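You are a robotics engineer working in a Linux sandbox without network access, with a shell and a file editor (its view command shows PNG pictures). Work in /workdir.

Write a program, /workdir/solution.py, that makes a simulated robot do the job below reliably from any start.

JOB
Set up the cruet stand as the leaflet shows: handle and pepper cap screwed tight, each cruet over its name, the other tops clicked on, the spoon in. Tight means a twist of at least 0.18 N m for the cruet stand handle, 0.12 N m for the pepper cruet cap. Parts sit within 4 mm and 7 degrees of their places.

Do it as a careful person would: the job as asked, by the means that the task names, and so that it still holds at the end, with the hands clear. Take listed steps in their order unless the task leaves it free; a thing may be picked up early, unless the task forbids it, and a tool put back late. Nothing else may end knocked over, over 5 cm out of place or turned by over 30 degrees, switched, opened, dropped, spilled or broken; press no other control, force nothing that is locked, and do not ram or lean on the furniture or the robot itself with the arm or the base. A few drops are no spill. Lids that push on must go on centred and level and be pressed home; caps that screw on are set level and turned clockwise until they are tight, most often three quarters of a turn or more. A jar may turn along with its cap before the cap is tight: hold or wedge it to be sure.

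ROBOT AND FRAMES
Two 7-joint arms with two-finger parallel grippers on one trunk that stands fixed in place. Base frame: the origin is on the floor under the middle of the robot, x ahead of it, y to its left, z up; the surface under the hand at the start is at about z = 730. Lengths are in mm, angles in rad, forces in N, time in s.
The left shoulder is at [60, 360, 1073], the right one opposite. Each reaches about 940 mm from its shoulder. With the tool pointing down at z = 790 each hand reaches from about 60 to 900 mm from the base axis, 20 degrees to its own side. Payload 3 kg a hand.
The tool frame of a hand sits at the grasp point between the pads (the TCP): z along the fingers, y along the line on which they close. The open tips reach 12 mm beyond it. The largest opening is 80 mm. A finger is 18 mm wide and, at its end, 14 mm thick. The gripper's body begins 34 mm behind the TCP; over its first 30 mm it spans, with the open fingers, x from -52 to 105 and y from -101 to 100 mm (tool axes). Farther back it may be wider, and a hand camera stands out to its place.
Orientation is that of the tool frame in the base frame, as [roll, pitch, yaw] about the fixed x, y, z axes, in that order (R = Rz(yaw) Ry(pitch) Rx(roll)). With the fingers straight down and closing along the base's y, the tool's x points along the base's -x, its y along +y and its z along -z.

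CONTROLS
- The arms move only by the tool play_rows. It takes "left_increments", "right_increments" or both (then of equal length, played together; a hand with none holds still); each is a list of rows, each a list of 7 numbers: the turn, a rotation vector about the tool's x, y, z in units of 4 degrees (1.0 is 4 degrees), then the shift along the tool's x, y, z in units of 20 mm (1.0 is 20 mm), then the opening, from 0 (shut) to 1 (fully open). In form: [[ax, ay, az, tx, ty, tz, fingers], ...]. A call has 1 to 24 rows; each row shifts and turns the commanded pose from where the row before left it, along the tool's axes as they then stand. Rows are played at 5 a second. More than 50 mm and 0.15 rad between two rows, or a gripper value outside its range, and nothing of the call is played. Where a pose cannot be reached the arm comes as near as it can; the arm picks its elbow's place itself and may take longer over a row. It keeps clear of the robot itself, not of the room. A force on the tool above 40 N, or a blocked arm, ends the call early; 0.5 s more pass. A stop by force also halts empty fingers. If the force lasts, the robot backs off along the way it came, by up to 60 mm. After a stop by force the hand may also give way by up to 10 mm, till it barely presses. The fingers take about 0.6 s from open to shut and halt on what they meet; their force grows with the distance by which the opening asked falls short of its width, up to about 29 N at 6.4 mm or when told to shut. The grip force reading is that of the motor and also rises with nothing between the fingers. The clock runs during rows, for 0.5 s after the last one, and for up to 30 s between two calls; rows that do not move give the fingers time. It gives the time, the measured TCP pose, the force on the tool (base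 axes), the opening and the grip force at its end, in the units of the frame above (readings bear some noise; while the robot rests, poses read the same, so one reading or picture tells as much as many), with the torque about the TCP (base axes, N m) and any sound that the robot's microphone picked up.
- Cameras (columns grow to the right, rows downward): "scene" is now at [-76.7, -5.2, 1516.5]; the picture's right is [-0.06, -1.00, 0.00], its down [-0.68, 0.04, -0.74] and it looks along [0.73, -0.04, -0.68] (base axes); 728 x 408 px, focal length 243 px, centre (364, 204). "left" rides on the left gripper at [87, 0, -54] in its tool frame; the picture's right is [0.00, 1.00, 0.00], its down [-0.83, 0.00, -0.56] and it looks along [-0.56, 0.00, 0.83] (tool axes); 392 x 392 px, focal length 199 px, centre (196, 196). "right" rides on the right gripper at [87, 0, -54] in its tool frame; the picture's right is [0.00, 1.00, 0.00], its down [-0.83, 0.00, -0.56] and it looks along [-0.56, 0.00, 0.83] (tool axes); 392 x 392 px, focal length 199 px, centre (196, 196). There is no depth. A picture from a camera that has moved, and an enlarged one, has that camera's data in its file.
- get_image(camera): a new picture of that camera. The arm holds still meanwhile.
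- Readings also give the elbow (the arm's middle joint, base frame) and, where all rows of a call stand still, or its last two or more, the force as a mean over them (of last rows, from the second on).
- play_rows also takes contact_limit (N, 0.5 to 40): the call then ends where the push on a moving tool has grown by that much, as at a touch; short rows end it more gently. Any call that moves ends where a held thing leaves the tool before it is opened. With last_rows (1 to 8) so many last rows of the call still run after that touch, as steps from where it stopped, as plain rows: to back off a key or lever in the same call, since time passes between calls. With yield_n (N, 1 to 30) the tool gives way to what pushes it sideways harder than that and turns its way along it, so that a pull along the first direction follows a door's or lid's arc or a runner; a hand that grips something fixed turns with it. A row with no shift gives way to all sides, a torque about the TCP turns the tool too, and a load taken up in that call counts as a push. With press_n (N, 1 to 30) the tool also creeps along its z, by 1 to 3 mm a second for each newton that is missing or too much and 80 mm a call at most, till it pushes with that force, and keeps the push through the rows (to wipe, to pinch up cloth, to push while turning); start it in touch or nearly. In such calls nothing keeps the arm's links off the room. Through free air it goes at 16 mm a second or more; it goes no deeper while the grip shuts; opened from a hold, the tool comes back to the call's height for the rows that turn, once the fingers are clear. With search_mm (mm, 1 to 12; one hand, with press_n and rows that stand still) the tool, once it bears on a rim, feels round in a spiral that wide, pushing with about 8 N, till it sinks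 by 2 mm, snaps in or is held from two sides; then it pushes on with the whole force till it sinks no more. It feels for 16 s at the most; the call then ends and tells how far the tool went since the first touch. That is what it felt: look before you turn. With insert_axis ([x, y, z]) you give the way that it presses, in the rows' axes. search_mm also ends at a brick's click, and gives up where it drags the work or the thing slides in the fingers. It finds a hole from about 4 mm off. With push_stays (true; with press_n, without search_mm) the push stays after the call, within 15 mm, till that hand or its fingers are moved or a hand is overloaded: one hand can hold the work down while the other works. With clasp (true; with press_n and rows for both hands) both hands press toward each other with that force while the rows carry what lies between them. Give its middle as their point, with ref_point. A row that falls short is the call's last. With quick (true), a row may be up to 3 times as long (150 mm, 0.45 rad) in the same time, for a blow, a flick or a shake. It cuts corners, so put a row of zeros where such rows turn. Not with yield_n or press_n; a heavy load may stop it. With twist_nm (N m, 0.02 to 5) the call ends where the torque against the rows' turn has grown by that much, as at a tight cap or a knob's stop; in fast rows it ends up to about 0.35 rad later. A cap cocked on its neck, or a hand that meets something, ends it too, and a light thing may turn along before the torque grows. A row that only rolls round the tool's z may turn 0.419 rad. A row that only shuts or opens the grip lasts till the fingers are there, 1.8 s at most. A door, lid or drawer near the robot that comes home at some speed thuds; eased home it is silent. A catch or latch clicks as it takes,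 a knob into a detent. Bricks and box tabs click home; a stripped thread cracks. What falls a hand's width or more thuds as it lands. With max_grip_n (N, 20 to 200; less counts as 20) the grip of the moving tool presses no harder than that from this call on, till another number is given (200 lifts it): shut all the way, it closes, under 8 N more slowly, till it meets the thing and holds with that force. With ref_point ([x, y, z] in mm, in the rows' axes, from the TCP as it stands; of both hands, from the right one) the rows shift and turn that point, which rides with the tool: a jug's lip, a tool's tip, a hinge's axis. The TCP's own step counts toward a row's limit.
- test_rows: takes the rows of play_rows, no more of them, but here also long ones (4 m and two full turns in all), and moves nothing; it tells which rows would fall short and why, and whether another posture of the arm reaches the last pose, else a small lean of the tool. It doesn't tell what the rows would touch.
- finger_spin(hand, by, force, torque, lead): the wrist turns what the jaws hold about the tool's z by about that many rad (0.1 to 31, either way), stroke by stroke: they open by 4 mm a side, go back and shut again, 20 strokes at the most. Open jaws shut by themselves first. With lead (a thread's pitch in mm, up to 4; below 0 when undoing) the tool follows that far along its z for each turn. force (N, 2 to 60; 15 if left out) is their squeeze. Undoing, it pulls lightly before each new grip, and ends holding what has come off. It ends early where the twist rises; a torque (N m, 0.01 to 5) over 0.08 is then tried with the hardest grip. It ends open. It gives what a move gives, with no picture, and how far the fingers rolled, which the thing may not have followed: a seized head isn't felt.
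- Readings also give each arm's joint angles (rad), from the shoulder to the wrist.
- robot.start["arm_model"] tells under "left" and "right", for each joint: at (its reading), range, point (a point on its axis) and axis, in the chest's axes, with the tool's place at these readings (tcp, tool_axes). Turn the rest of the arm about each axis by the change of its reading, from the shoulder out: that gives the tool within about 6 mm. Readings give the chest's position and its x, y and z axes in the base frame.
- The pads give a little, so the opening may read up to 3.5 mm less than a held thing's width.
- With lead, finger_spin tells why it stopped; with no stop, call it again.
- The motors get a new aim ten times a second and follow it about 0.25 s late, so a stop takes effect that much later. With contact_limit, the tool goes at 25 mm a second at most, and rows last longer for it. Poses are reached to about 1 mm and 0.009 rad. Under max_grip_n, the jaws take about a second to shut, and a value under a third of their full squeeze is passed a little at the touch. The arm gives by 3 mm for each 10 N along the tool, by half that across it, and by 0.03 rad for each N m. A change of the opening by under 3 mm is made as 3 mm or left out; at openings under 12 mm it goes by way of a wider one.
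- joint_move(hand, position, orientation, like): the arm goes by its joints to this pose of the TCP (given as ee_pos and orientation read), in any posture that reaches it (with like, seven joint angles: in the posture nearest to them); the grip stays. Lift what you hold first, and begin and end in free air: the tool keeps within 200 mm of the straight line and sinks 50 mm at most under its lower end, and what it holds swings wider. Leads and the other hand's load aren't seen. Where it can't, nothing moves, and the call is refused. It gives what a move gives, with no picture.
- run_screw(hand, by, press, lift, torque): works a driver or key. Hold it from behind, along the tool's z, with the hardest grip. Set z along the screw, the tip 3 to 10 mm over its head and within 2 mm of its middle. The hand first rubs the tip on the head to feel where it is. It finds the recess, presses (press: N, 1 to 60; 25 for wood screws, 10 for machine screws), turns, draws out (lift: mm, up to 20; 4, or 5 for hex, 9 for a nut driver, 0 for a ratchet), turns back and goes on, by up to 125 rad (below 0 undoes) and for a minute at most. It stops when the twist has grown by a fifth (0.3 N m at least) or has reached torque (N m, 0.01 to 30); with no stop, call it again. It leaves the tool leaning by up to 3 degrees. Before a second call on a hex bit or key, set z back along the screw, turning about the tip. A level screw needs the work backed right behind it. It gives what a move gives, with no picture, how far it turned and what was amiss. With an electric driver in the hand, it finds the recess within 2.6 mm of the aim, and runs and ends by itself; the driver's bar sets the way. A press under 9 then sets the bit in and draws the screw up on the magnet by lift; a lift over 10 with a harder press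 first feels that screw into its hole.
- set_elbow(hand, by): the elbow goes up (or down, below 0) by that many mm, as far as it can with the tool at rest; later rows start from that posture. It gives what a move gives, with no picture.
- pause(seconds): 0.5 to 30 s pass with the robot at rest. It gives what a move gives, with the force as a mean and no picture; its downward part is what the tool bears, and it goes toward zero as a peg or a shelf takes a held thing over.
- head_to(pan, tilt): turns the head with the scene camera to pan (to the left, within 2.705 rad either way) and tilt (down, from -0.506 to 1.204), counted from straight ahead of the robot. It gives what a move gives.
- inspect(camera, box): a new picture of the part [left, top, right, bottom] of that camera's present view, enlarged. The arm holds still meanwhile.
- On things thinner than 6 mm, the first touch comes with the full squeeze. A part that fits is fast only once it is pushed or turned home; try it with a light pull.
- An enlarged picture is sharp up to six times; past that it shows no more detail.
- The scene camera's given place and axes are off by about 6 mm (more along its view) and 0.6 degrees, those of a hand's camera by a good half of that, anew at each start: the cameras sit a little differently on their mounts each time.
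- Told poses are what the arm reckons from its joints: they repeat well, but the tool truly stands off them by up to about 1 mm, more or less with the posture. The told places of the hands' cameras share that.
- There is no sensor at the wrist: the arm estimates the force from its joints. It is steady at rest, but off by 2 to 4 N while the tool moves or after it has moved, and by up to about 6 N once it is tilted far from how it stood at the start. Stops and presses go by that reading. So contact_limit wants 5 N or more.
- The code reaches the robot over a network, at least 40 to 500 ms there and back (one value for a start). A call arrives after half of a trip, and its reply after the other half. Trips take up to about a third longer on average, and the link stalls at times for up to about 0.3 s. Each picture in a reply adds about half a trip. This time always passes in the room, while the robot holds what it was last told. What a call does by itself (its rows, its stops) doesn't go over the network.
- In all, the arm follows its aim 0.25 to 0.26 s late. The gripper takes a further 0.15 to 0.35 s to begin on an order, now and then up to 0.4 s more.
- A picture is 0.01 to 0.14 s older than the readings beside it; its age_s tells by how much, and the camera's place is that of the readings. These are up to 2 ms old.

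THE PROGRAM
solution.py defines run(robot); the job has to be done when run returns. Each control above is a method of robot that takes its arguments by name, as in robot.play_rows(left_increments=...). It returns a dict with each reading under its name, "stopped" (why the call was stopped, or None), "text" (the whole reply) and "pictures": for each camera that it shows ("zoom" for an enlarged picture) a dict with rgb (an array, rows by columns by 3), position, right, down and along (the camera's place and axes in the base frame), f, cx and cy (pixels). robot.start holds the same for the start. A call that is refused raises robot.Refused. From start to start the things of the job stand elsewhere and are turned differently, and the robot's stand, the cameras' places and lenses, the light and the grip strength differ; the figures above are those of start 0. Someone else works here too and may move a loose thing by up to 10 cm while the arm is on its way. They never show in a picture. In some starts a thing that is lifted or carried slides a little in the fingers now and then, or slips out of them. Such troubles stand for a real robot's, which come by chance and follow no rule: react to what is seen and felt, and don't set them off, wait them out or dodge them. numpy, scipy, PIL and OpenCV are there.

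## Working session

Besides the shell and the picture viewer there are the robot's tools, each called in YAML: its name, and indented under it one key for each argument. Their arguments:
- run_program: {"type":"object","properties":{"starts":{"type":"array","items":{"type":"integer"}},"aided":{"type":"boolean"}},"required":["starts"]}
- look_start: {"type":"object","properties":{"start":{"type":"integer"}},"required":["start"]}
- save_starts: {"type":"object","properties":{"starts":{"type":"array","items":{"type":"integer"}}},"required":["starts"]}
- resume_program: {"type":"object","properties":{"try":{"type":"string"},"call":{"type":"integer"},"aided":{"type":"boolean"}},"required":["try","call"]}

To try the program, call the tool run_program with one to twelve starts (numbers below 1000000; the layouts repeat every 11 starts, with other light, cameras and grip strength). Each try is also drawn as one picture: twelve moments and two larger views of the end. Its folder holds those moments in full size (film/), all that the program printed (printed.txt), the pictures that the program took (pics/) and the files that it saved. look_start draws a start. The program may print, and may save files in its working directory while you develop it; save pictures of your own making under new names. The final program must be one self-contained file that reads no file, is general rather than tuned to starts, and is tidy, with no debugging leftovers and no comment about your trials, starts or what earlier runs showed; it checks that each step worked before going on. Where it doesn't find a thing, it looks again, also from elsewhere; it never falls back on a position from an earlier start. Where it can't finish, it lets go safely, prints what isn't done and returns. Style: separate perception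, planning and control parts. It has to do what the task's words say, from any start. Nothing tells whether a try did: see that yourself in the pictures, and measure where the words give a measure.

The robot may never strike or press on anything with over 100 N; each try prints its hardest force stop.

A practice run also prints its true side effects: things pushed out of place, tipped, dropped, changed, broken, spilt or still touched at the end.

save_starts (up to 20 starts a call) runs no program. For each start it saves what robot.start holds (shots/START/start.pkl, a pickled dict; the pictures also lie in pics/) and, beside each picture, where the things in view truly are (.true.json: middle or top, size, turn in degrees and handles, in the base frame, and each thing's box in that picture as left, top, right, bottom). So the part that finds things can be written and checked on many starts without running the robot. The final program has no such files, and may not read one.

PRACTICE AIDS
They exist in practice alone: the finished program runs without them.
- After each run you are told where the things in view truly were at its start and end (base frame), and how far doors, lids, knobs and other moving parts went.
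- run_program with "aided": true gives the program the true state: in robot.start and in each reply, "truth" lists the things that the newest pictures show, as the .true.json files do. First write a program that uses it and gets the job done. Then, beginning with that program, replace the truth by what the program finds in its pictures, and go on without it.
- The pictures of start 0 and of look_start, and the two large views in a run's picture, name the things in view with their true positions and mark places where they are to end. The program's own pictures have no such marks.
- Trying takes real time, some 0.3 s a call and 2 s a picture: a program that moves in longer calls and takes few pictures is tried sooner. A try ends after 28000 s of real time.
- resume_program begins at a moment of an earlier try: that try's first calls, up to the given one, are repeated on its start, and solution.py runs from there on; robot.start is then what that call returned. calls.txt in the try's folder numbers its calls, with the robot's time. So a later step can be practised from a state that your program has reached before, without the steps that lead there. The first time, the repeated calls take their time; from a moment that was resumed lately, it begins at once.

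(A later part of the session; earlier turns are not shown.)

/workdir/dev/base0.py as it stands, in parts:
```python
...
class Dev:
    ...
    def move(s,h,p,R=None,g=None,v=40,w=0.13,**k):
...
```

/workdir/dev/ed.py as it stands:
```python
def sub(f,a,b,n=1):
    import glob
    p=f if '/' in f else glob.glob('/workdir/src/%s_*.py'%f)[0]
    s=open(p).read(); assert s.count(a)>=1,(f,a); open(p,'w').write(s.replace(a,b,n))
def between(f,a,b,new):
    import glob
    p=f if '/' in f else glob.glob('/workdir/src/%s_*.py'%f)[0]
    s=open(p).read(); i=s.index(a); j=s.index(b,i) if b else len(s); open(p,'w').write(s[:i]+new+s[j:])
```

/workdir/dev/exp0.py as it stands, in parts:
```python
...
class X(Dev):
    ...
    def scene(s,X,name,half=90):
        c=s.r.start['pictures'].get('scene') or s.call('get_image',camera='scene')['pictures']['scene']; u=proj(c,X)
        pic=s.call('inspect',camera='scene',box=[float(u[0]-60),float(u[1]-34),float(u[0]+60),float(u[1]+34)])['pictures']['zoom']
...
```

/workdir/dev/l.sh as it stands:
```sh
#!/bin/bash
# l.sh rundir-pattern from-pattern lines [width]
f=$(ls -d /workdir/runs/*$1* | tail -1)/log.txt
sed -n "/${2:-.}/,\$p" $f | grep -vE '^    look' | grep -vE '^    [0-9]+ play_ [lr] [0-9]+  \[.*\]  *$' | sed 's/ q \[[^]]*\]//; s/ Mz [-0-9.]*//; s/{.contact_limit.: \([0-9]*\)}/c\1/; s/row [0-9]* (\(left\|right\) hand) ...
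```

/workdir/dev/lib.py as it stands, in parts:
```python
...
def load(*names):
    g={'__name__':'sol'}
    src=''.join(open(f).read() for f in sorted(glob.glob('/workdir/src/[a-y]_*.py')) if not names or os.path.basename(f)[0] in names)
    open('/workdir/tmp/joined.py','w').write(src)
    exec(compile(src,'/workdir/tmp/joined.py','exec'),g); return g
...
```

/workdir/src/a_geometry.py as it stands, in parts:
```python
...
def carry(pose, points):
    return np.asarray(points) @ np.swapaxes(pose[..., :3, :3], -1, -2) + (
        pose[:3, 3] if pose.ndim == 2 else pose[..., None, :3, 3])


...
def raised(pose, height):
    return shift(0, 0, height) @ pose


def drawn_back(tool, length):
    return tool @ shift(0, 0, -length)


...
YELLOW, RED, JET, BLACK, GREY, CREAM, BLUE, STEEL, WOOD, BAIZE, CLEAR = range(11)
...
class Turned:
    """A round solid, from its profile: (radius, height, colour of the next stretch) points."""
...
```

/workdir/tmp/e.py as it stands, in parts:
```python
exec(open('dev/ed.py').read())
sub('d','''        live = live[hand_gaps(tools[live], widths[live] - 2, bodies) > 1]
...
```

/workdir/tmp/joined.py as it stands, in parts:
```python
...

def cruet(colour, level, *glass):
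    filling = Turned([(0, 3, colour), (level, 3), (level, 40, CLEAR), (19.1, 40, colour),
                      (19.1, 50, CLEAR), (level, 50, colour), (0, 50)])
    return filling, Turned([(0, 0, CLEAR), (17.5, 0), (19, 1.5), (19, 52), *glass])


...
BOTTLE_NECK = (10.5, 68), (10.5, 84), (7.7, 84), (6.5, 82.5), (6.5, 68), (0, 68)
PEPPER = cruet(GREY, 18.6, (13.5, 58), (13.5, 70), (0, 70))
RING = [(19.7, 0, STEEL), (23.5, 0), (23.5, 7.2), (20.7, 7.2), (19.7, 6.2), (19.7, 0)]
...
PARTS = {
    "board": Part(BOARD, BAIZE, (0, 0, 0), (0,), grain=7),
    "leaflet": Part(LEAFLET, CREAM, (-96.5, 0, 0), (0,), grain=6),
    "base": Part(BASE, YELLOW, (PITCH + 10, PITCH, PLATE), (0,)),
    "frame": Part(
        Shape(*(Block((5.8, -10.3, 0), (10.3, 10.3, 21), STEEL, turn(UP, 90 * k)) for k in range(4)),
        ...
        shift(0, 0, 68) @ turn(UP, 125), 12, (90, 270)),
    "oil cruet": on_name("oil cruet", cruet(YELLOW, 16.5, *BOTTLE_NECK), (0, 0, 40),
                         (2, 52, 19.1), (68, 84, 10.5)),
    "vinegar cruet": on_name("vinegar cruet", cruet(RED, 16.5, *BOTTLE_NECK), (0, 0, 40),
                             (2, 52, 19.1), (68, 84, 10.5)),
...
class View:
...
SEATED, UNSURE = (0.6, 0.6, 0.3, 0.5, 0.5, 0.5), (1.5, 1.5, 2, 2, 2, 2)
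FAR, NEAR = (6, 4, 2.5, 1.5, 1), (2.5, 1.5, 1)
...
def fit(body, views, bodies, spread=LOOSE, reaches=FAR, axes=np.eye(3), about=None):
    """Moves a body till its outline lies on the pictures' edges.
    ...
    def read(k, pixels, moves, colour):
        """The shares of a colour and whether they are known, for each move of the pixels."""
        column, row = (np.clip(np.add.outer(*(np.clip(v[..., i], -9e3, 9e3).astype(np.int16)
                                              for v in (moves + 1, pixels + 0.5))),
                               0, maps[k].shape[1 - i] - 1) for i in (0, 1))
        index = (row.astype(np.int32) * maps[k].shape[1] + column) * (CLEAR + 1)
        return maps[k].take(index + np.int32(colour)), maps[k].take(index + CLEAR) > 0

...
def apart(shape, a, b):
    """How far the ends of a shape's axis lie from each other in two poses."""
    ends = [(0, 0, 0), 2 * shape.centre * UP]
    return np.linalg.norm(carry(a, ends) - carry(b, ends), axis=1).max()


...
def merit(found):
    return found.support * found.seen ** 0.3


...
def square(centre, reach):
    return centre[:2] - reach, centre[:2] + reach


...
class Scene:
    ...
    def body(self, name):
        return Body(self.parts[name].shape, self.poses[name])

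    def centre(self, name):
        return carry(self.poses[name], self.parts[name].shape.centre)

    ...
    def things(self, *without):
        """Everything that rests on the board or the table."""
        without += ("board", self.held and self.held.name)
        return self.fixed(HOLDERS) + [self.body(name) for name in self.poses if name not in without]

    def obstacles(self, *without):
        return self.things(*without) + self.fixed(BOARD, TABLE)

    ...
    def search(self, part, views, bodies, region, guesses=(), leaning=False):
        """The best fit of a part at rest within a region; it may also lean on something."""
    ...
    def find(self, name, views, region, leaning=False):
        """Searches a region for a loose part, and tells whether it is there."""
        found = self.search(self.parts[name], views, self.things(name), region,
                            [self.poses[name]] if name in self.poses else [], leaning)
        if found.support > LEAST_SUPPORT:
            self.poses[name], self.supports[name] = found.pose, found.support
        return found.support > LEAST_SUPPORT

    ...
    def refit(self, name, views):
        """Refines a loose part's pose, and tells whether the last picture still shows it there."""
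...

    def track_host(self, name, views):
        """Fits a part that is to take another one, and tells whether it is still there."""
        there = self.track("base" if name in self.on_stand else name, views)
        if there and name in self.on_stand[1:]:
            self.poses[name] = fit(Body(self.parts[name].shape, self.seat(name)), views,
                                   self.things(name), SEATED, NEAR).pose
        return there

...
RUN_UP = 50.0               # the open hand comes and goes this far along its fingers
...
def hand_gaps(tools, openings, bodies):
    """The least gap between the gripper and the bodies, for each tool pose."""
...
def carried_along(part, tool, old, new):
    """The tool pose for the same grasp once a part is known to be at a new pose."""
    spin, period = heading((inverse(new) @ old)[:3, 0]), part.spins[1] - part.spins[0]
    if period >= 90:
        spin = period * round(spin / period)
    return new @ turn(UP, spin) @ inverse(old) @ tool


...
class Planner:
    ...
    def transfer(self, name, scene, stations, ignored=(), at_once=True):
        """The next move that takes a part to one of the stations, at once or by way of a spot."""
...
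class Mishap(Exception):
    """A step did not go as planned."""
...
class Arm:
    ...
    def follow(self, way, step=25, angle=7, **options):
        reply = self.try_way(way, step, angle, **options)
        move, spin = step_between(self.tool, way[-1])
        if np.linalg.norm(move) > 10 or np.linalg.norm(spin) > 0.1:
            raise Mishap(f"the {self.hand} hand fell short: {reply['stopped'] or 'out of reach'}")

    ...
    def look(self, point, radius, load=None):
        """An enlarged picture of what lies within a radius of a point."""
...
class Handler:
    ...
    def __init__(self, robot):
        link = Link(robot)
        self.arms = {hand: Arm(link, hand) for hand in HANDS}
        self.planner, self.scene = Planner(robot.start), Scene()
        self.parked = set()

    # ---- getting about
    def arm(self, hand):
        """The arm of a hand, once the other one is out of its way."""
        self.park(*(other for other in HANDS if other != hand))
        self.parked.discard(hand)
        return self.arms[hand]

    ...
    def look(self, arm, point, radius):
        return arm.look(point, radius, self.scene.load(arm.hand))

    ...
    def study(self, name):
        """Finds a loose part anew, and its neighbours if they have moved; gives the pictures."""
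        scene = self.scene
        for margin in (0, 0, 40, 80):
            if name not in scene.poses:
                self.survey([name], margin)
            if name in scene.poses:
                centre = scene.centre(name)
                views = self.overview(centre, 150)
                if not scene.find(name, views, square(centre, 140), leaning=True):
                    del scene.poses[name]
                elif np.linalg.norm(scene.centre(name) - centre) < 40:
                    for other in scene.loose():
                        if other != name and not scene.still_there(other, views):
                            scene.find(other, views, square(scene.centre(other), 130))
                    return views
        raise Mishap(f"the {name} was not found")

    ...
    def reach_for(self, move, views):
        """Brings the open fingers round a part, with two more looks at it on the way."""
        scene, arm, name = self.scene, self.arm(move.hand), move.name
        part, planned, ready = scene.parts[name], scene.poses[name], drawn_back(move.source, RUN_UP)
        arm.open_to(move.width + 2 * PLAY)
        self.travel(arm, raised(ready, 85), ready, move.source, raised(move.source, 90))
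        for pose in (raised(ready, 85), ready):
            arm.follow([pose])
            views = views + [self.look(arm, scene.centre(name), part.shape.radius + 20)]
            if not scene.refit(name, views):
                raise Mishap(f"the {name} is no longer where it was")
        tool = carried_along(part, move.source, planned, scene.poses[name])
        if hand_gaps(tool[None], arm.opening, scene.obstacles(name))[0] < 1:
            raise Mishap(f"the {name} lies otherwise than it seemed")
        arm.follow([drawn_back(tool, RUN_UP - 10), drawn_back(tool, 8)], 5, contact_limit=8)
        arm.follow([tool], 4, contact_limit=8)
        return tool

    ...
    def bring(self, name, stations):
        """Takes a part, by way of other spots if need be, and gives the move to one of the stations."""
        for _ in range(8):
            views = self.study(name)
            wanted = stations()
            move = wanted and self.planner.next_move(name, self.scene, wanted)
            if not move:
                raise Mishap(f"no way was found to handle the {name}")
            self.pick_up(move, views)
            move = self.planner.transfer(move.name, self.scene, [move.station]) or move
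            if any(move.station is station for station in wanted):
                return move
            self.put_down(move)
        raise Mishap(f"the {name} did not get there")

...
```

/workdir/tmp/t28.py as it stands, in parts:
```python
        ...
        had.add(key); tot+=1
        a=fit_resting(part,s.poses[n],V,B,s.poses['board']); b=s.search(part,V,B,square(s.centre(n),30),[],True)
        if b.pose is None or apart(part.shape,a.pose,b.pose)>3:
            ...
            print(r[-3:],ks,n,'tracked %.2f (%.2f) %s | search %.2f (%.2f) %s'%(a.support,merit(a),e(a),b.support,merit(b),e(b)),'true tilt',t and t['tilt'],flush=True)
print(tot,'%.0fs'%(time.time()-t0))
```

```bash
cd /workdir; export OMP_NUM_THREADS=1 OPENBLAS_NUM_THREADS=1; python - <<'E'
exec(open('dev/ed.py').read())
sub('b',"""def cruet(colour, level, *glass):
    filling = Turned([(0, 3, colour), (level, 3), (level, 40, CLEAR), (19.1, 40, colour),""","""def cruet(colour, band, level, *glass):
    filling = Turned([(0, 3, colour), (level, 3), (level, 40, CLEAR), (19.1, 40, band),""")
sub('b',"cruet(GREY, 18.6","cruet(GREY, JET, 18.6")
sub('b',"cruet(YELLOW, 16.5","cruet(YELLOW, YELLOW, 16.5")
sub('b',"cruet(RED, 16.5","cruet(RED, RED, 16.5")
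sub('c',"""    def track_host(self""","""    def looks_otherwise(self, name, views):
        \"\"\"Whether another way of lying there explains the pictures clearly better.\"\"\"
        part, pose, bodies = self.parts[name], self.poses[name], self.things(name)
        other = self.search(part, views, bodies, square(carry(pose, part.anchor), 30))
        return (merit(other) > 1.15 * merit(fit(self.body(name), views, bodies, UNSURE, NEAR))
                and apart(part.shape, other.pose, pose) > 10)

    def track_host(self""")
sub('f',"""        self.parked = set()
""","""        self.parked, self.close_ups = set(), []
""")
sub('f',"""                if not scene.find(name, views, square(centre, 140), leaning=True):""","""                if not scene.find(name, self.close_ups + views, square(centre, 140), leaning=True):""")
between('f',"""        for pose in (raised(ready, 85), ready):""","""        arm.follow([drawn_back(tool, RUN_UP - 10)""","""        self.close_ups = []
        for pose in (raised(ready, 85), ready):
            arm.follow([pose])
            self.close_ups.append(self.look(arm, scene.centre(name), part.shape.radius + 20))
            if not scene.refit(name, views + self.close_ups):
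                raise Mishap(f"the {name} is no longer where it was")
        tool = carried_along(part, move.source, planned, scene.poses[name])
        if (hand_gaps(tool[None], arm.opening, scene.obstacles(name))[0] < 1
                or scene.looks_otherwise(name, views + self.close_ups)):
            raise Mishap(f"the {name} lies otherwise than it seemed")
        self.close_ups = []
""")
sub('f',"""with two more looks at it on the way.\"\"\"""","""with two more looks at it on the way.

        If those speak against going on, they are kept for the next search.
        \"\"\"""")
s=open('tmp/t28.py').read()
i=s.index("        a=fit_resting"); j=s.index("print(tot")
s=s[:i]+"""        ok=s.refit(n,V[:3]) and s.refit(n,V); o=ok and s.looks_otherwise(n,V)
        if not ok or o: print(r[-3:],ks,n,'refit',ok,'otherwise',o,'err',t and np.linalg.norm(carry(s.poses[n],PARTS[n].shape.centre)-t['centre']).round(1),flush=True)
"""+s[j:]
open('tmp/t31.py','w').write(s)
E
python tmp/t31.py 0 > tmp/o1.txt & python tmp/t31.py 1 > tmp/o2.txt; wait; cat tmp/o1.txt tmp/o2.txt; dev/l.sh start118 "===== mount the mustard lid" 400 200 | grep -E "reach_for|put_down|find mustard lid|MISHAP|insert|=====" | head -50
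```

```text
113 [423, 427, 433, 436] pepper cruet refit False otherwise False err 28.7
65 251s
116 [860, 867, 876, 879] oil stopper refit False otherwise False err 1.1
118 [211, 215, 225, 228] pepper cruet refit False otherwise False err 53.9
74 271s
===== mount the mustard lid () call 961 [1656s]
   find mustard lid True s0.51 err [0.3 0.4 0.2] t0/0 y-0/78@0
reach_for mustard lid left [ 623.  -126.7  763.1] az-15 l50 r180 -> [714.   72.7 837.3] az-17 l50 r180 [1673s]
put_down mustard lid left [ 622.3 -126.7  793.2] az-15 l50 r180 -> [631.5 -39.2 764.7] az-15 l50 r180 [1708s]
   find mustard lid True s0.47 err [-0.7  0.7  0.2] t0/0 y-92/78@0
reach_for mustard lid right [631.4 -37.5 763.1] az-32 l50 r180 -> [714.   72.7 837.3] az-17 l50 r180 [1737s]
put_down mustard lid right [632.  -38.1 794. ] az-32 l50 r180 -> [631.8 -37.9 765.7] az-30 l50 r180 [1765s]
   find mustard lid True s0.51 err [-0.2  0.7  0.2] t0/0 y-108/80@0
reach_for mustard lid right [630.9 -37.5 763.1] az-33 l50 r180 -> [714.   72.7 837.3] az-17 l50 r180 [1791s]
put_down mustard lid right [630.6 -38.3 793.4] az-33 l50 r180 -> [631.1 -37.6 765.8] az-30 l50 r180 [1818s]
   find mustard lid True s0.51 err [-0.5  0.6  0.2] t0/0 y-114/83@0
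reach_for mustard lid right [631.3 -37.9 763.1] az-24 l50 r180 -> [714.   72.7 837.3] az-17 l50 r180 [1845s]
put_down mustard lid right [631.7 -38.7 792.9] az-25 l50 r180 -> [630.6 -38.7 765.7] az-15 l50 r180 [1869s]
   find mustard lid True s0.51 err [0.1 0.2 0.2] t0/0 y174/91@0
reach_for mustard lid left [630.8 -37.5 763.1] az-21 l50 r180 -> [714.   72.7 837.3] az-17 l50 r180 [1904s]
put_down mustard lid left [630.1 -37.5 793.6] az-22 l50 r180 -> [631.3 -38.9 764.9] az-15 l50 r180 [1930s]
   find mustard lid True s0.47 err [-0.8  0.7  0.2] t0/0 y-116/97@0
reach_for mustard lid right [631.1 -37.8 763.1] az-26 l50 r180 -> [714.   72.7 837.3] az-17 l50 r180 [1954s]
put_down mustard lid right [631.7 -38.3 792.9] az-26 l50 r180 -> [631.4 -37.7 765.7] az-30 l50 r180 [1982s]
   find mustard lid True s0.51 err [0.1 0.4 0.2] t0/0 y-149/93@0
reach_for mustard lid right [632.1 -36.9 763.1] az-29 l50 r180 -> [714.   72.7 837.3] az-17 l50 r180 [2009s]
put_down mustard lid right [631.9 -37.2 793.6] az-29 l50 r180 -> [631.  -37.3 765.8] az-30 l50 r180 [2034s]
   find mustard lid True s0.50 err [-0.6 -0.1  0.2] t0/0 y174/92@0
reach_for mustard lid left [631.2 -37.8 763.1] az-21 l50 r180 -> [714.   72.7 837.3] az-17 l50 r180 [2063s]
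put_down mustard lid left [630.6 -37.9 793.2] az-21 l50 r180 -> [631.3 -39.1 765.2] az-15 l50 r180 [2091s]
!!!!! MISHAP the mustard lid did not get there
===== mount the mustard lid () call 1275 [2184s]
   find mustard lid True s0.47 err [-0.4  0.7  0.2] t0/0 y-115/98@0
reach_for mustard lid right [631.5 -37.8 763.1] az-25 l50 r180 -> [715.2  72.7 836.1] az-17 l50 r180 [2204s]
put_down mustard lid right [631.7 -38.2 792.7] az-25 l50 r180 -> [631.8 -37.8 765.8] az-30 l50 r180 [2227s]
   find mustard lid True s0.50 err [0.3 0.5 0.2] t0/0 y174/94@0
reach_for mustard lid left [632.1 -38.2 763.1] az-21 l50 r180 -> [715.2  72.7 836.1] az-17 l50 r180 [2253s]
put_down mustard lid left [631.2 -38.  793.2] az-21 l50 r180 -> [630.8 -38.9 765.8] az-15 l50 r180 [2279s]
   find mustard lid True s0.47 err [-0.9  0.8  0.2] t0/0 y-13/99@0
reach_for mustard lid right [632.  -37.6 763.1] az-28 l50 r180 -> [715.2  72.7 836.1] az-17 l50 r180 [2306s]
put_down mustard lid right [632.4 -37.9 793.2] az-28 l50 r180 -> [631.  -37.7 765.6] az-30 l50 r180 [2335s]
   find mustard lid True s0.50 err [-0.5  0.1  0.2] t0/0 y23/98@0
reach_for mustard lid right [631.7 -36.8 763.1] az-37 l50 r180 -> [715.2  72.7 836.1] az-17 l50 r180 [2365s]
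put_down mustard lid right [631.9 -37.3 793.3] az-37 l50 r180 -> [631.9 -38.  765.4] az-30 l50 r180 [2392s]
   find mustard lid True s0.50 err [-0.3  0.1  0.2] t0/0 y-138/104@0
reach_for mustard lid right [631.8 -37.  763.1] az-33 l50 r180 -> [715.2  72.7 836.1] az-17 l50 r180 [2420s]
put_down mustard lid right [631.2 -37.6 792.7] az-34 l50 r180 -> [631.4 -37.7 765.8] az-30 l50 r180 [2444s]
   find mustard lid True s0.50 err [0.  0.1 0.2] t0/0 y-12/107@0
reach_for mustard lid right [631.9 -38.4 763.1] az-27 l50 r180 -> [715.2  72.7 836.1] az-17 l50 r180 [2475s]
put_down mustard lid right [631.3 -38.7 793.4] az-26 l50 r180 -> [631.6 -37.8 765.8] az-30 l50 r180 [2497s]
   find mustard lid True s0.50 err [-0.5  0.5  0.2] t0/0 y10/103@0
reach_for mustard lid right [631.7 -36.5 763.1] az-35 l50 r180 -> [715.2  72.7 836.1] az-17 l50 r180 [2526s]
put_down mustard lid right [632.2 -36.7 793. ] az-36 l50 r180 -> [631.4 -37.7 765.7] az-30 l50 r180 [2547s]
   find mustard lid True s0.50 err [-0.4  0.8  0.2] t0/0 y-114/109@0
reach_for mustard lid right [631.4 -36.8 763.1] az-24 l50 r180 -> [715.2  72.7 836.1] az-17 l50 r180 [2572s]
```

```bash
cd /workdir; export OMP_NUM_THREADS=1 OPENBLAS_NUM_THREADS=1; python - <<'E'
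exec(open('dev/ed.py').read())
sub('f',"""            move = self.planner.transfer(move.name, self.scene, [move.station]) or move
""","""            if apart(PARTS[move.name].shape, move.target @ self.scene.held.grip, move.station.pose) > 2.5:
                move = self.planner.transfer(move.name, self.scene, [move.station]) or move
""")
E
for s in 119 120; do sed -n '/===== mount the handle/,/===== tighten the handle/p' runs/036_start$s/log.txt | grep -E "reach_for|put_down|MISHAP|insert|=====|REFUSED|joint |recover" | sed 's/ F \[.*w / w /; s/joint_move was refused: //' | cut -c1-330 | head -32; echo; done
```

```text
===== mount the handle () call 192 [399s]
    198 joint r 0  [ 548.5 -487.3 1100.5] az-0 l32 r180 w 30.6 q [ 2.5 -0.8  0.5 -2.9]  
reach_for handle right [ 636.8 -423.3  758.9] az83 l18 r180 -> [643.8  18.7 761.9] az-90 l18 r180 [422s]
    206 joint r 0  [ 569.6 -438.4 1099.6] az82 l18 r180 w 19.8 q [2.1 0.3 1.2 1.3]  
put_down handle right [ 636.5 -422.4  789.2] az84 l18 r180 -> [644.   19.  763.6] az-90 l19 r180 [442s]
    224 joint r 0  [ 569.9   19.  1100.2] az-90 l19 r180 w 9.7 q [ 1.4 -0.4  1.6 -0.7]  
reach_for handle right [643.9  12.2 758.2] az90 l2 r0 -> [738.5 -90.4 858.1] az36 l90 r180 [476s]
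insert handle right [643.6  12.5 788. ] az90 l2 r0 -> [737.4 -90.4 858.1] az36 l91 r180 [491s]
    258 REFUSED it found no way there; nothing moved [ 570.   -90.4 1100. ] [-0.5 -0.3  1.   2.5  2.9  0.9  0.4]
    258 joint r 0  [ 524.9   38.4 1105.6] az120 l23 r0 w 9.4 q [ 1.8  0.3  1.1 -0.7]  
    260 joint r 0  [ 498.    61.  1123.1] az114 l42 r0 w 9.4 q [ 1.9  0.8  1.1 -0.5]  
    262 joint r 0  [ 493.3   71.2 1142.7] az105 l59 r0 w 9.4 q [ 2.   1.2  1.1 -0.3]  
    264 joint r 0  [ 506.6   63.6 1153.9] az92 l74 r180 w 9.0 q [ 2.2  1.6  1.  -0.2]  
    266 joint r 0  [ 531.4   33.  1151.4] az76 l84 r180 w 9.0 q [2.3 2.  1.  0. ]  
    268 joint r 0  [ 555.4  -18.8 1133.1] az57 l90 r180 w 9.0 q [2.4 2.5 0.9 0.2]  
    270 REFUSED it found no way there; nothing moved [ 570.   -90.4 1100. ] [-0.5 -0.3  1.   2.5  2.9  0.9  0.4]
    270 REFUSED it found no way there; nothing moved [ 570.   -90.4 1100. ] []
!!!!! MISHAP the right arm found no way by its joints
recover [505s]
    273 REFUSED it found no way there; nothing moved [ 570.    -6.5 1100. ] [-0.8  0.2  1.5  2.1 -0.8  0.7 -1.9]
    273 joint r 0  [ 539.     5.2 1169.6] az69 l73 r180 w 9.0 q [2.3 1.9 0.8 0.1]  
    275 joint r 0  [ 522.3   12.6 1122. ] az78 l56 r0 w 9.0 q [ 2.2  1.4  0.8 -0.2]  
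    277 joint r 0  [ 513.4    8.1 1087.1] az85 l39 r0 w 9.0 q [ 2.2  1.   0.8 -0.6]  
    279 joint r 0  [ 514.4   -2.5 1067.2] az84 l25 r0 w 9.0 q [ 2.2  0.6  0.8 -0.9]  
    281 joint r 0  [ 527.    -9.6 1062.1] az57 l14 r0 w 9.0 q [ 2.1  0.1  0.8 -1.3]  
    283 joint r 0  [ 546.2  -12.1 1073.5] az11 l18 r180 w 9.0 q [ 2.1 -0.3  0.7 -1.6]  
    285 joint r 0  [ 570.7   -6.4 1099.7] az-0 l32 r180 w 9.0 q [ 2.1 -0.8  0.7 -1.9]  
put_down handle right [ 655.6 -164.1 1007.5] az0 l32 r180 -> [633.9  22.3 764.2] az-84 l4 r180 [550s]
===== mount the handle () call 304 [560s]
reach_for handle right [631.4  20.8 758.2] az91 l2 r0 -> [738.  -90.4 859.1] az36 l90 r180 [572s]
insert handle right [630.8  20.9 788.9] az91 l2 r0 -> [737.7 -90.8 858.7] az35 l91 r180 [587s]
    330 REFUSED it found no way there; nothing moved [ 570.   -90.8 1100. ] [-0.5 -0.3  1.   2.5  2.9  0.9  0.4]

===== mount the handle () call 228 [443s]
reach_for handle right [ 824.7 -176.2  758.7] az91 l2 r0 -> [737.9 -14.7 857.7] az35 l90 r180 [452s]
insert handle right [ 825.1 -176.2  788.8] az91 l2 r0 -> [737.3 -14.7 858.3] az35 l90 r180 [467s]
    254 REFUSED it found no way there; nothing moved [ 570.   -14.7 1100. ] [-0.4 -0.1  1.   2.4  3.1  0.8  0.1]
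    254 joint r 0  [ 544.1 -100.9 1099. ] az103 l24 r0 w 9.2 q [ 2.1  0.4  1.1 -1.1]  
    256 joint r 0  [ 531.9  -41.  1114.4] az98 l44 r0 w 9.2 q [ 2.1  0.9  1.  -0.9]  
    258 joint r 0  [ 532.4    0.2 1133.7] az91 l63 r0 w 9.2 q [ 2.2  1.3  1.  -0.7]  
    260 joint r 0  [ 543.1   18.8 1147.4] az80 l77 r180 w 9.2 q [ 2.2  1.8  0.9 -0.5]  
    262 joint r 0  [ 558.3   18.9 1147.9] az67 l88 r180 w 9.2 q [ 2.3  2.2  0.9 -0.3]  
    264 joint r 0  [ 568.8    5.8 1131.1] az51 l92 r180 w 9.2 q [ 2.3  2.7  0.8 -0.1]  
    266 REFUSED it found no way there; nothing moved [ 570.   -14.7 1100. ] [-0.4 -0.1  1.   2.4  3.1  0.8  0.1]
    266 REFUSED it found no way there; nothing moved [ 570.   -14.7 1100. ] []
!!!!! MISHAP the right arm found no way by its joints
recover [482s]
    269 REFUSED it found no way there; nothing moved [ 570.   30. 1100.] [-0.2  0.1  0.9  2.  -0.7  0.7 -1.9]
    269 joint r 0  [ 551.8   33.8 1194.9] az66 l81 r180 w 9.2 q [ 2.2  2.1  0.7 -0.2]  
    271 joint r 0  [ 534.4   49.8 1165.3] az77 l66 r0 w 9.2 q [ 2.2  1.6  0.7 -0.5]  
    273 joint r 0  [ 522.    54.3 1135.9] az83 l50 r0 w 9.2 q [ 2.1  1.1  0.7 -0.8]  
    275 joint r 0  [ 519.4   49.3 1111.6] az83 l35 r0 w 9.2 q [ 2.1  0.7  0.7 -1.1]  
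    277 joint r 0  [ 528.1   39.8 1096.2] az67 l21 r0 w 9.2 q [ 2.1  0.2  0.7 -1.4]  
    279 joint r 0  [ 546.2   31.  1092.2] az22 l20 r180 w 9.2 q [ 2.  -0.3  0.7 -1.6]  
    281 joint r 0  [ 569.8   30.3 1099.8] az-0 l32 r180 w 9.2 q [ 2.  -0.7  0.7 -1.9]  
put_down handle right [ 653.5  -88.8 1007.4] az-0 l32 r180 -> [ 791.7 -329.9  764.4] az1 l3 r0 [529s]
===== mount the handle () call 301 [542s]
reach_for handle right [ 790.2 -328.   758.7] az1 l2 r0 -> [737.1 -15.  859.7] az35 l90 r180 [551s]
insert handle right [ 790.1 -328.6  789. ] az1 l2 r0 -> [736.7 -15.6 860.3] az35 l91 r180 [566s]
    329 joint r 0  [ 569.7 -328.6 1099.8] az1 l3 r0 w 0.0 q [ 2.2 -0.   1.1  0.1]  
    331 REFUSED it found no way there; nothing moved [ 570.   -15.6 1100. ] [-0.4 -0.1  1.   2.4  3.1  0.8  0.1]
    331 joint r 0  [ 564.4 -233.6 1095. ] az85 l21 r0 w 0.0 q [2.2 0.4 1.  0.1]  
    333 joint r 0  [ 561.6 -152.  1103.7] az85 l40 r180 w 0.0 q [2.2 0.9 1.  0.1]  
    335 joint r 0  [ 563.5  -91.2 1118.8] az80 l59 r180 w 0.0 q [2.3 1.3 0.9 0.1]  
    337 joint r 0  [ 569.3  -49.7 1131.4] az73 l74 r180 w 0.0 q [2.3 1.8 0.9 0.1]  
```

```bash
cd /workdir; export OMP_NUM_THREADS=1 OPENBLAS_NUM_THREADS=1; python - <<'E'
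import pickle,numpy as np
d=pickle.load(open('shots/0/start.pkl','rb')); print(np.array(d['arm_model']['right']['range']).T)
E
sed -n '/call 301 /,/===== tighten the handle/p' runs/036_start120/log.txt | grep -v "^    look" | sed 's/ Mz [-0-9.]*//; s/joint_move was refused: //' | cut -c1-200 | awk 'NR>8' | grep -vE "^    3[3-5][0-9] joint" | head -52; echo;  sed -n '/call 304 /,/===== tighten the handle/p' runs/036_start119/log.txt | grep -E "reach_for|put_down|MISHAP|insert|=====|REFUSED|joint |recover" | sed 's/ F \[.*w / w /; s/joint_move was refused: //' | cut -c1-330 | tail -12;
```

```text
[[-2.86234 -1.72788 -2.86234  0.10472 -2.86234 -0.57596 -3.64774]
 [ 2.86234  1.72788  2.86234  3.03687  2.86234  3.12414  2.07694]]
    313 play_ r 24  [ 778.  -319.1  902.8] az-56 l6 r0 F [-1.4  0.4  0.3] w 20.1 q [ 1.5 -0.4  0.9 -0.1]  
    314 play_ r 4  [ 789.1 -328.6  894. ] az1 l2 r0 F [-1.   1.4  1.7] w 20.1 q [ 1.4 -0.3  0.9  0.2]  
    315 play_ r 1  [ 788.  -327.6  893.7] az1 l2 r0 F [-0.6  1.3  2. ] w 20.1 q [ 1.5 -0.3  0.9  0.2]  
   refit handle True s0.67 err [ 0.8 -0.2  0.4] t92/92 y-89/-89@0
    318 play_ r 4  [ 788.2 -327.2  808.4] az1 l2 r0 F [-1.2  1.4  2. ] w 20.1 q [ 1.4 -0.4  0.8  0.2]  
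   refit handle True s0.64 err [ 0.8 -0.1  0.4] t92/92 y-89/-89@0
    321 play_ r 9 {'contact_limit': 8} [ 790.  -328.5  766.3] az1 l2 r0 F [-1.3  0.4  2.3] w 20.1 q [ 1.4 -0.4  0.8  0.2]  
    322 play_ r 2 {'contact_limit': 8} [ 789.9 -327.   758.4] az1 l2 r0 F [-0.2  0.4  1.4] w 20.1 q [ 1.4 -0.4  0.8  0.2]  
    323 play_ r 3  [ 789.9 -327.1  758.4] az1 l2 r0 F [0.4 0.7 1.9] w 9.3 q [ 1.4 -0.4  0.8  0.2]  
    325 play_ r 4  [ 790.2 -329.   788.8] az1 l2 r0 F [-1.1  2.4 -1. ] w 9.3 q [ 1.4 -0.4  0.8  0.2]  
   refit_held handle s0.56 seen 331 err [ 0.6 -1.  -0.1] t93/93 y-89/-89@0 in tool [-49.7  -0.2   8.1] lean 90.7
insert handle right [ 790.1 -328.6  789. ] az1 l2 r0 -> [736.7 -15.6 860.3] az35 l91 r180 [566s]
    328 play_ r 18  [ 751.3 -328.6  845.7] az1 l3 r0 F [ 0.8 -0.1  2.2] w 0.0 q [ 1.7 -0.3  0.8  0.2] row 4 (right hand): the held thing left the tool 
    329 joint r 0  [ 569.7 -328.6 1099.8] az1 l3 r0 F [-0.9  1.5  1.1] w 0.0 q [ 2.2 -0.   1.1  0.1]  
    331 REFUSED it found no way there; nothing moved [ 570.   -15.6 1100. ] [-0.4 -0.1  1.   2.4  3.1  0.8  0.1]
    343 REFUSED it found no way there; nothing moved [ 570.   -15.6 1100. ] [-0.4 -0.1  1.   2.4  3.1  0.8  0.1]
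    343 REFUSED it found no way there; nothing moved [ 570.   -15.6 1100. ] []
!!!!! MISHAP the right arm found no way by its joints
recover [575s]
    344 play_ r 3  [ 577.2  -17.6 1123.7] az49 l91 r180 F [-2.4 -3.1  3.6] w 10.0 q [2.3 2.7 0.8 0.1]  
    345 play_ r 23 {'contact_limit': 10} [ 544.2  -54.9 1183. ] az49 l91 r180 F [-3.  -4.3  2.7] w 10.0 q [2.5 2.6 0.8 0.3]  
find_stand [578s]
    346 play_ r 3  [ 544.2  -54.9 1182.8] az49 l91 r180 F [-3.  -4.3  2.8] w 10.0 q [2.5 2.6 0.8 0.3]  
    350 play_ r 7  [ 652.9  -88.9 1007.8] az0 l32 r180 F [-2.2 -1.1  1. ] w 10.0 q [ 2.1 -0.7  0.4 -2.1]  
    354 play_ r 9  [ 653.9   68.4 1009. ] az0 l32 r180 F [-2.5 -0.2  1.7] w 10.0 q [ 1.7 -0.8  0.6 -1.9]  
   find_stand True err [-1.2 -0.2  0.7] t0/0 y-0/-90@0
   notice_strays ['base', 'frame']
===== mount the handle () call 356 [596s]
study handle [596s]
    358 play_ r 9  [ 490.1   69.9 1026.1] az-0 l32 r180 F [0.1 0.3 1.4] w 10.0 q [ 2.2 -0.8  0.6 -1.7]  
    361 play_ r 6  [ 490.8   29.9 1100.2] az0 l32 r180 F [-1.2  1.3  1.9] w 10.0 q [ 2.2 -0.6  0.7 -1.9]  
    362 joint r 0  [ 490.4  -88.6 1100. ] az0 l32 r180 F [-0.9  0.   1.1] w 10.0 q [ 2.5 -0.6  0.6 -2.1]  
    365 play_ r 5  [ 489.7  -87.8 1026.2] az-0 l32 r180 F [-1.8  0.2  2. ] w 10.0 q [ 2.5 -0.8  0.4 -1.9]  
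   find handle False s0.71 err [-200.3  323.9   50. ] t19/92 y139/-92@0
survey [608s]
    368 play_ r 5  [ 489.3  -87.9 1100. ] az-0 l32 r180 F [-1.7  0.9  1.5] w 10.0 q [ 2.5 -0.6  0.6 -2.1]  
    369 joint r 0  [ 499.2 -449.9 1149.9] az-0 l20 r180 F [-0.3  0.   2.2] w 10.0 q [ 2.5 -0.2  0.8 -3.2]  
    372 play_ l 11  [ 668.2  319.3 1127.5] az-0 l25 r180 F [-0.2 -2.8 -0.5] w 80.0 q [ 2.1 -0.1  0.6 -3. ]  
    382 play_ l 13  [ 617.7   59.2 1127.8] az0 l25 r180 F [ 1.3 -1.1 -0.7] w 80.0 q [ 2.  -0.3  0.7 -2.4]  
    391 play_ l 4  [ 571.    60.2 1127.8] az-0 l25 r180 F [ 1.3 -1.3 -1. ] w 80.0 q [ 2.1 -0.3  0.7 -2.4]  
    392 joint l 0  [ 499.8  450.  1150.3] az1 l20 r180 F [ 1. -2. -2.] w 80.0 q [ 2.5 -0.2  0.8 -3.2]  
    395 play_ r 11  [ 667.3 -339.5 1127.9] az1 l25 r180 F [0.  0.9 1.8] w 10.0 q [ 2.1 -0.   0.6 -3.1]  
    405 play_ r 13  [ 618.5  -80.6 1127. ] az-1 l25 r180 F [ 0.2 -0.8  1.7] w 10.0 q [ 2.  -0.3  0.7 -2.4]  
   track base True 16 views s0.52/0.00 seen 9471/0 err [-1.6 -0.3  0.3] t0/0 y-0/-90@0
   find handle True s0.71 err [-0.2 -0.6  0.4] t92/92 y-93/-92@0
    414 play_ r 4  [ 570.2  -80.3 1127.6] az-0 l25 r180 F [-0.8  0.   1. ] w 10.0 q [ 2.2 -0.4  0.7 -2.4]  
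    415 joint r 0  [ 569.9 -254.9 1100.4] az0 l32 r180 F [-1.2  0.6  0.2] w 10.0 q [ 2.5 -0.3  0.4 -2.7]  
    418 play_ r 9  [ 690.3 -254.8  976.8] az0 l32 r180 F [0.6 0.9 2.1] w 10.0 q [ 2.2 -0.5  0.1 -2.6]  
    422 play_ r 9  [ 689.8 -412.2  976.5] az-0 l32 r180 F [-2.1  0.5  1.5] w 10.0 q [ 2.3 -0.1  0.1 -3.1]  
   find handle True s0.71 err [ 0.3 -0.7  0.4] t92/92 y-93/-92@0
reach_for handle right [ 822.5 -335.6  759.6] az-3 l32 r180 -> [737.  -14.8 826.3] az35 l60 r0 [657s]
    425 play_ r 3  [ 689.8 -412.2  976.5] az-0 l32 r180 F [-2.2  0.5  1.5] w 28.1 q [ 2.3 -0.1  0.1 -3.1]  

    347 joint r 0  [ 514.1   18.5 1114.4] az81 l55 r0 w 9.4 q [ 2.3  1.4  0.8 -0.2]  
    349 joint r 0  [ 505.6   11.2 1081.1] az88 l39 r0 w 9.4 q [ 2.2  1.   0.8 -0.5]  
    351 joint r 0  [ 509.5   -0.6 1063. ] az88 l24 r0 w 9.4 q [ 2.2  0.5  0.8 -0.9]  
    353 joint r 0  [ 523.    -9.2 1060. ] az59 l14 r0 w 9.4 q [ 2.2  0.1  0.8 -1.3]  
    355 joint r 0  [ 545.1  -11.9 1072.6] az11 l18 r180 w 9.4 q [ 2.1 -0.3  0.7 -1.6]  
    357 joint r 0  [ 570.1   -6.9 1100.2] az0 l32 r180 w 9.4 q [ 2.1 -0.8  0.7 -2. ]  
put_down handle right [ 654.2 -163.8 1007.8] az0 l32 r180 -> [633.   22.8 762.3] az90 l1 r0 [647s]
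===== mount the handle () call 376 [656s]
reach_for handle right [635.6  21.5 758.2] az89 l2 r0 -> [737.8 -90.4 859.1] az36 l90 r180 [669s]
insert handle right [636.4  21.7 788.3] az88 l2 r0 -> [737.2 -90.1 859.3] az36 l91 r180 [684s]
    402 joint r 0  [ 571.4  -91.9 1100.7] az37 l91 r180 w 9.0 q [2.5 2.9 0.8 0.3]  
===== tighten the handle () call 425 [718s]
```

```bash
cd /workdir; grep -h "left the tool" runs/03*/log.txt | cut -c1-220; grep -c "left the tool" runs/03[4-6]*/log.txt; sed -n '/===== mount the oil cruet/,/===== mount the vinegar cruet/p' runs/036_start120/log.txt | grep -v "^    look" | grep -vE "^    [0-9]+ (play_|joint)" | cut -c1-200; cat runs/036_start120/printed.txt
```

```text
    577 play_ r 4  [ 630.4 -277.9  845.9] az-40 l0 r0 F [ 0.1 -1.4 -0.3] Mz -0.17 w 0.0 q [ 2.1 -0.2  0.6  1. ] stopped in row 4 (right hand): the held thing left the tool; the commanded pose is now the measured one {'st
    174 play_ r 4  [ 815.1 -261.5  795. ] az13 l10 r180 F [-0.6  1.7 -1.2] Mz -0.11 w 0.0 q [ 1.4 -0.1  0.6 -3.2] row 4 (right hand): the held thing left the tool 
    929 play_ r 4  [638.2   5.4 845.7] az-60 l60 r180 F [0.2 0.1 0.2] Mz 0.03 w 0.0 q [ 1.4 -0.6  1.2 -1. ] row 4 (right hand): the held thing left the tool 
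    328 play_ r 18  [ 751.3 -328.6  845.7] az1 l3 r0 F [ 0.8 -0.1  2.2] Mz 0.05 w 0.0 q [ 1.7 -0.3  0.8  0.2] row 4 (right hand): the held thing left the tool 
runs/035_start111/log.txt:0
runs/035_start112/log.txt:0
runs/035_start113/log.txt:0
runs/035_start114/log.txt:1
runs/036_start115/log.txt:0
runs/036_start116/log.txt:0
runs/036_start117/log.txt:0
runs/036_start118/log.txt:0
runs/036_start119/log.txt:1
runs/036_start120/log.txt:1
===== mount the oil cruet () call 699 [1096s]
study oil cruet [1096s]
   find oil cruet True s0.57 err [-0.1  0.2  0.7] t0/0 y-22/-143@0
reach_for oil cruet left [877.7 262.6 824.5] az-52 l50 r180 -> [774.1  24.2 838.4] az-105 l50 r180 [1112s]
   refit oil cruet True s0.56 err [0.  0.2 0.7] t0/0 y-22/-143@0
   refit oil cruet True s0.55 err [ 0.2 -0.   0.7] t0/0 y-22/-143@0
   refit_held oil cruet s0.49 seen 110 err [ 0.8 -0.6  1.8] t0/0 y-22/-141@0 in tool [-57.1   0.3  59.2] lean 49.4
insert oil cruet left [877.1 262.  852.6] az-52 l50 r180 -> [774.6  25.1 838.5] az-105 l49 r180 [1131s]
   refit_held oil cruet s0.50 seen 111 err [-0.1 -1.   1.8] t1/1 y-75/167@0 in tool [-56.5  -0.2  60. ] lean 49.2
   track base True 1 views s0.41/0.42 seen 1002/994 err [-0.  -0.8  0.8] t0/0 y-2/-92@0
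   refit_held oil cruet SLID s0.47 seen 124 err [-0.4 -2.6 -0.2] t5/1 y-75/166@0 in tool [-54.7   0.2  64.8] lean 44.3
   track base True 2 views s0.41/0.41 seen 2010/1004 err [-0.1 -0.7  1.1] t0/0 y-2/-92@0
   refit_held oil cruet s0.43 seen 141 err [-1.3 -2.1 -1.1] t1/6 y-75/166@0 in tool [-55.4   0.6  64.5] lean 44.6
   track base True 3 views s0.41/0.41 seen 2705/688 err [-0.1 -0.8  1.1] t0/0 y-2/-92@0
insert oil cruet left [877.1 262.  852.6] az-52 l50 r180 -> [774.6  25.1 838.5] az-105 l49 r180 [1175s]
   refit_held oil cruet s0.47 seen 142 err [-1.  -2.5 -0.3] t5/1 y-74/171@0 in tool [-55.2   0.2  64.7] lean 44.6
   track base True 1 views s0.41/0.41 seen 983/967 err [-0.2 -0.8  0.9] t0/0 y-2/-92@0
   refit_held oil cruet SLID s0.47 seen 142 err [-0.4 -1.7 -3.7] t0/6 y-75/170@0 in tool [-58.5  -0.4  66.9] lean 44.9
   track base True 2 views s0.41/0.43 seen 2007/1020 err [-0.2 -0.7  1.1] t0/0 y-2/-92@0
   refit_held oil cruet s0.44 seen 130 err [ 0.3 -2.  -3.6] t0/6 y-75/170@0 in tool [-58.8  -0.6  66.7] lean 44.9
   track base True 3 views s0.41/0.43 seen 2708/687 err [-0.1 -0.7  1.1] t0/0 y-2/-92@0
!!!!! MISHAP the oil cruet would not go on
recover [1237s]
find_stand [1241s]
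    812 REFUSED joint_move was refused: it found no way there; nothing moved [ 570.    67.5 1100. ] [-0.1 -0.1  0.7  2.3 -0.4  0.5 -2.3]
   find_stand True err [ 0.3 -0.2  0.7] t0/0 y-2/-92@0
   notice_strays ['base', 'frame', 'handle']
   refit_held oil cruet s0.47 seen 134 err [ 1.1 -0.2 -4.4] t13/20 y31/-84@0 in tool [-59.2   0.1  66.4] lean 45.0
put_down oil cruet left [ 655.5  -89.9 1009.3] az0 l32 r180 -> [ 629.  -237.   834.5] az-30 l45 r180 [1310s]
   refit_held oil cruet SLID s0.62 seen 119 err [ 2.2 -1.  -6.9] t0/8 y-0/-114@0 in tool [-61.4   0.6  67.7] lean 45.0
let_go [1319s]
===== mount the oil cruet () call 843 [1321s]
study oil cruet [1321s]
   find oil cruet True s0.54 err [-0.5  0.2  0.7] t0/0 y-0/-114@0
reach_for oil cruet left [ 628.3 -229.1  824.5] az-105 l50 r180 -> [775.6  23.6 838.5] az-107 l50 r180 [1341s]
   refit oil cruet True s0.52 err [-0.2  0.2  0.7] t0/0 y-0/-114@0
   refit oil cruet True s0.53 err [-0.1  0.1  0.7] t0/0 y-0/-114@0
   refit_held oil cruet s0.51 seen 108 err [ 0.3 -0.6  1.4] t0/0 y-1/-114@0 in tool [-57.6  -0.4  58.7] lean 49.7
insert oil cruet left [ 628.  -230.1  853.2] az-106 l50 r180 -> [775.4  24.2 838.6] az-107 l50 r180 [1364s]
   refit_held oil cruet s0.47 seen 113 err [ 0.  -0.9  1.7] t0/1 y-2/-115@0 in tool [-56.7  -0.   59.7] lean 49.3
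   track base True 1 views s0.42/0.42 seen 1004/999 err [-0.1 -0.3  0.9] t0/0 y-2/-92@0
   refit_held oil cruet SLID s0.50 seen 119 err [-0.1 -2.4 -0.6] t4/1 y-2/-116@0 in tool [-56.    0.   63.6] lean 45.9
   track base True 2 views s0.41/0.41 seen 2028/1028 err [ 0.  -0.4  1. ] t0/0 y-2/-92@0
   refit_held oil cruet s0.46 seen 121 err [-1.  -2.1 -1.4] t0/4 y-2/-116@0 in tool [-55.9  -0.1  64. ] lean 45.6
   track base True 3 views s0.41/0.41 seen 2755/731 err [ 0.1 -0.5  1.1] t0/0 y-2/-92@0
let_go [1419s]
check_seat oil cruet [1421s]
   track base True 2 views s0.39/0.42 seen 2521/1204 err [-0.2 -0.4  1.4] t0/0 y-2/-92@0
   is_seated oil cruet True s0.64 seen 436 off [ 1.6  2.6 -0.7] 3.2 err [-0.8 -0.3  1.4] t0/0 y-2/-115@0
===== mount the vinegar cruet () call 912 [1425s]
frame short 2.4
While trying to mount the handle: the right arm found no way by its joints.
While trying to mount the handle: the right arm found no way by its joints.
handle short 1.1
handle 0.1 -0.27000799569513845
handle 0.43000000000000005 -20.27000799569514
pepper cap short 0.0
cap 0.33000000000000007
oil cruet short 35.4
oil cruet short 35.5
oil cruet short 35.9
oil cruet short 35.4
oil cruet short 35.1
oil cruet short 35.0
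oil cruet short 35.0
oil cruet short 31.0
oil cruet short 31.0
oil cruet short 31.1
oil cruet short 31.7
oil cruet short 31.6
oil cruet short 31.6
oil cruet short 31.9
oil cruet short 31.8
oil cruet short 31.7
oil cruet short 32.4
oil cruet short 32.2
oil cruet short 32.3
oil cruet short 32.0
oil cruet short 31.9
oil cruet short 31.9
oil cruet short 30.4
oil cruet short 30.4
oil cruet short 30.4
oil cruet short 30.9
oil cruet short 30.9
oil cruet short 30.9
While trying to mount the oil cruet: the oil cruet would not go on.
oil cruet short 34.9
oil cruet short 35.0
oil cruet short 35.1
oil cruet short 35.2
oil cruet short 34.7
oil cruet short 31.5
oil cruet short -1.1
vinegar cruet short 0.9
pepper cruet short 0.8
mustard cruet short 0.7
oil stopper short 1.8
vinegar stopper short 2.8
mustard lid short -0.5
spoon short -0.1
```

```bash
cd /workdir; export OMP_NUM_THREADS=1 OPENBLAS_NUM_THREADS=1; sed -n '/===== mount the oil cruet/,/===== mount the vinegar cruet/p' runs/036_start120/log.txt | grep -B1 refit_held | grep look | awk '{print $2}' | tr '\n' ' '; S=440 C=4 python dev/ov.py 120 $(sed -n '/===== mount the oil cruet/,/===== mount the vinegar cruet/p' runs/036_start120/log.txt | grep -B1 refit_held | grep look | awk '{print $2}' | sed -n '1,4p;10,13p' | paste -sd,)
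```

```text
732 736 739 742 767 770 773 835 839 876 881 884 887 
```

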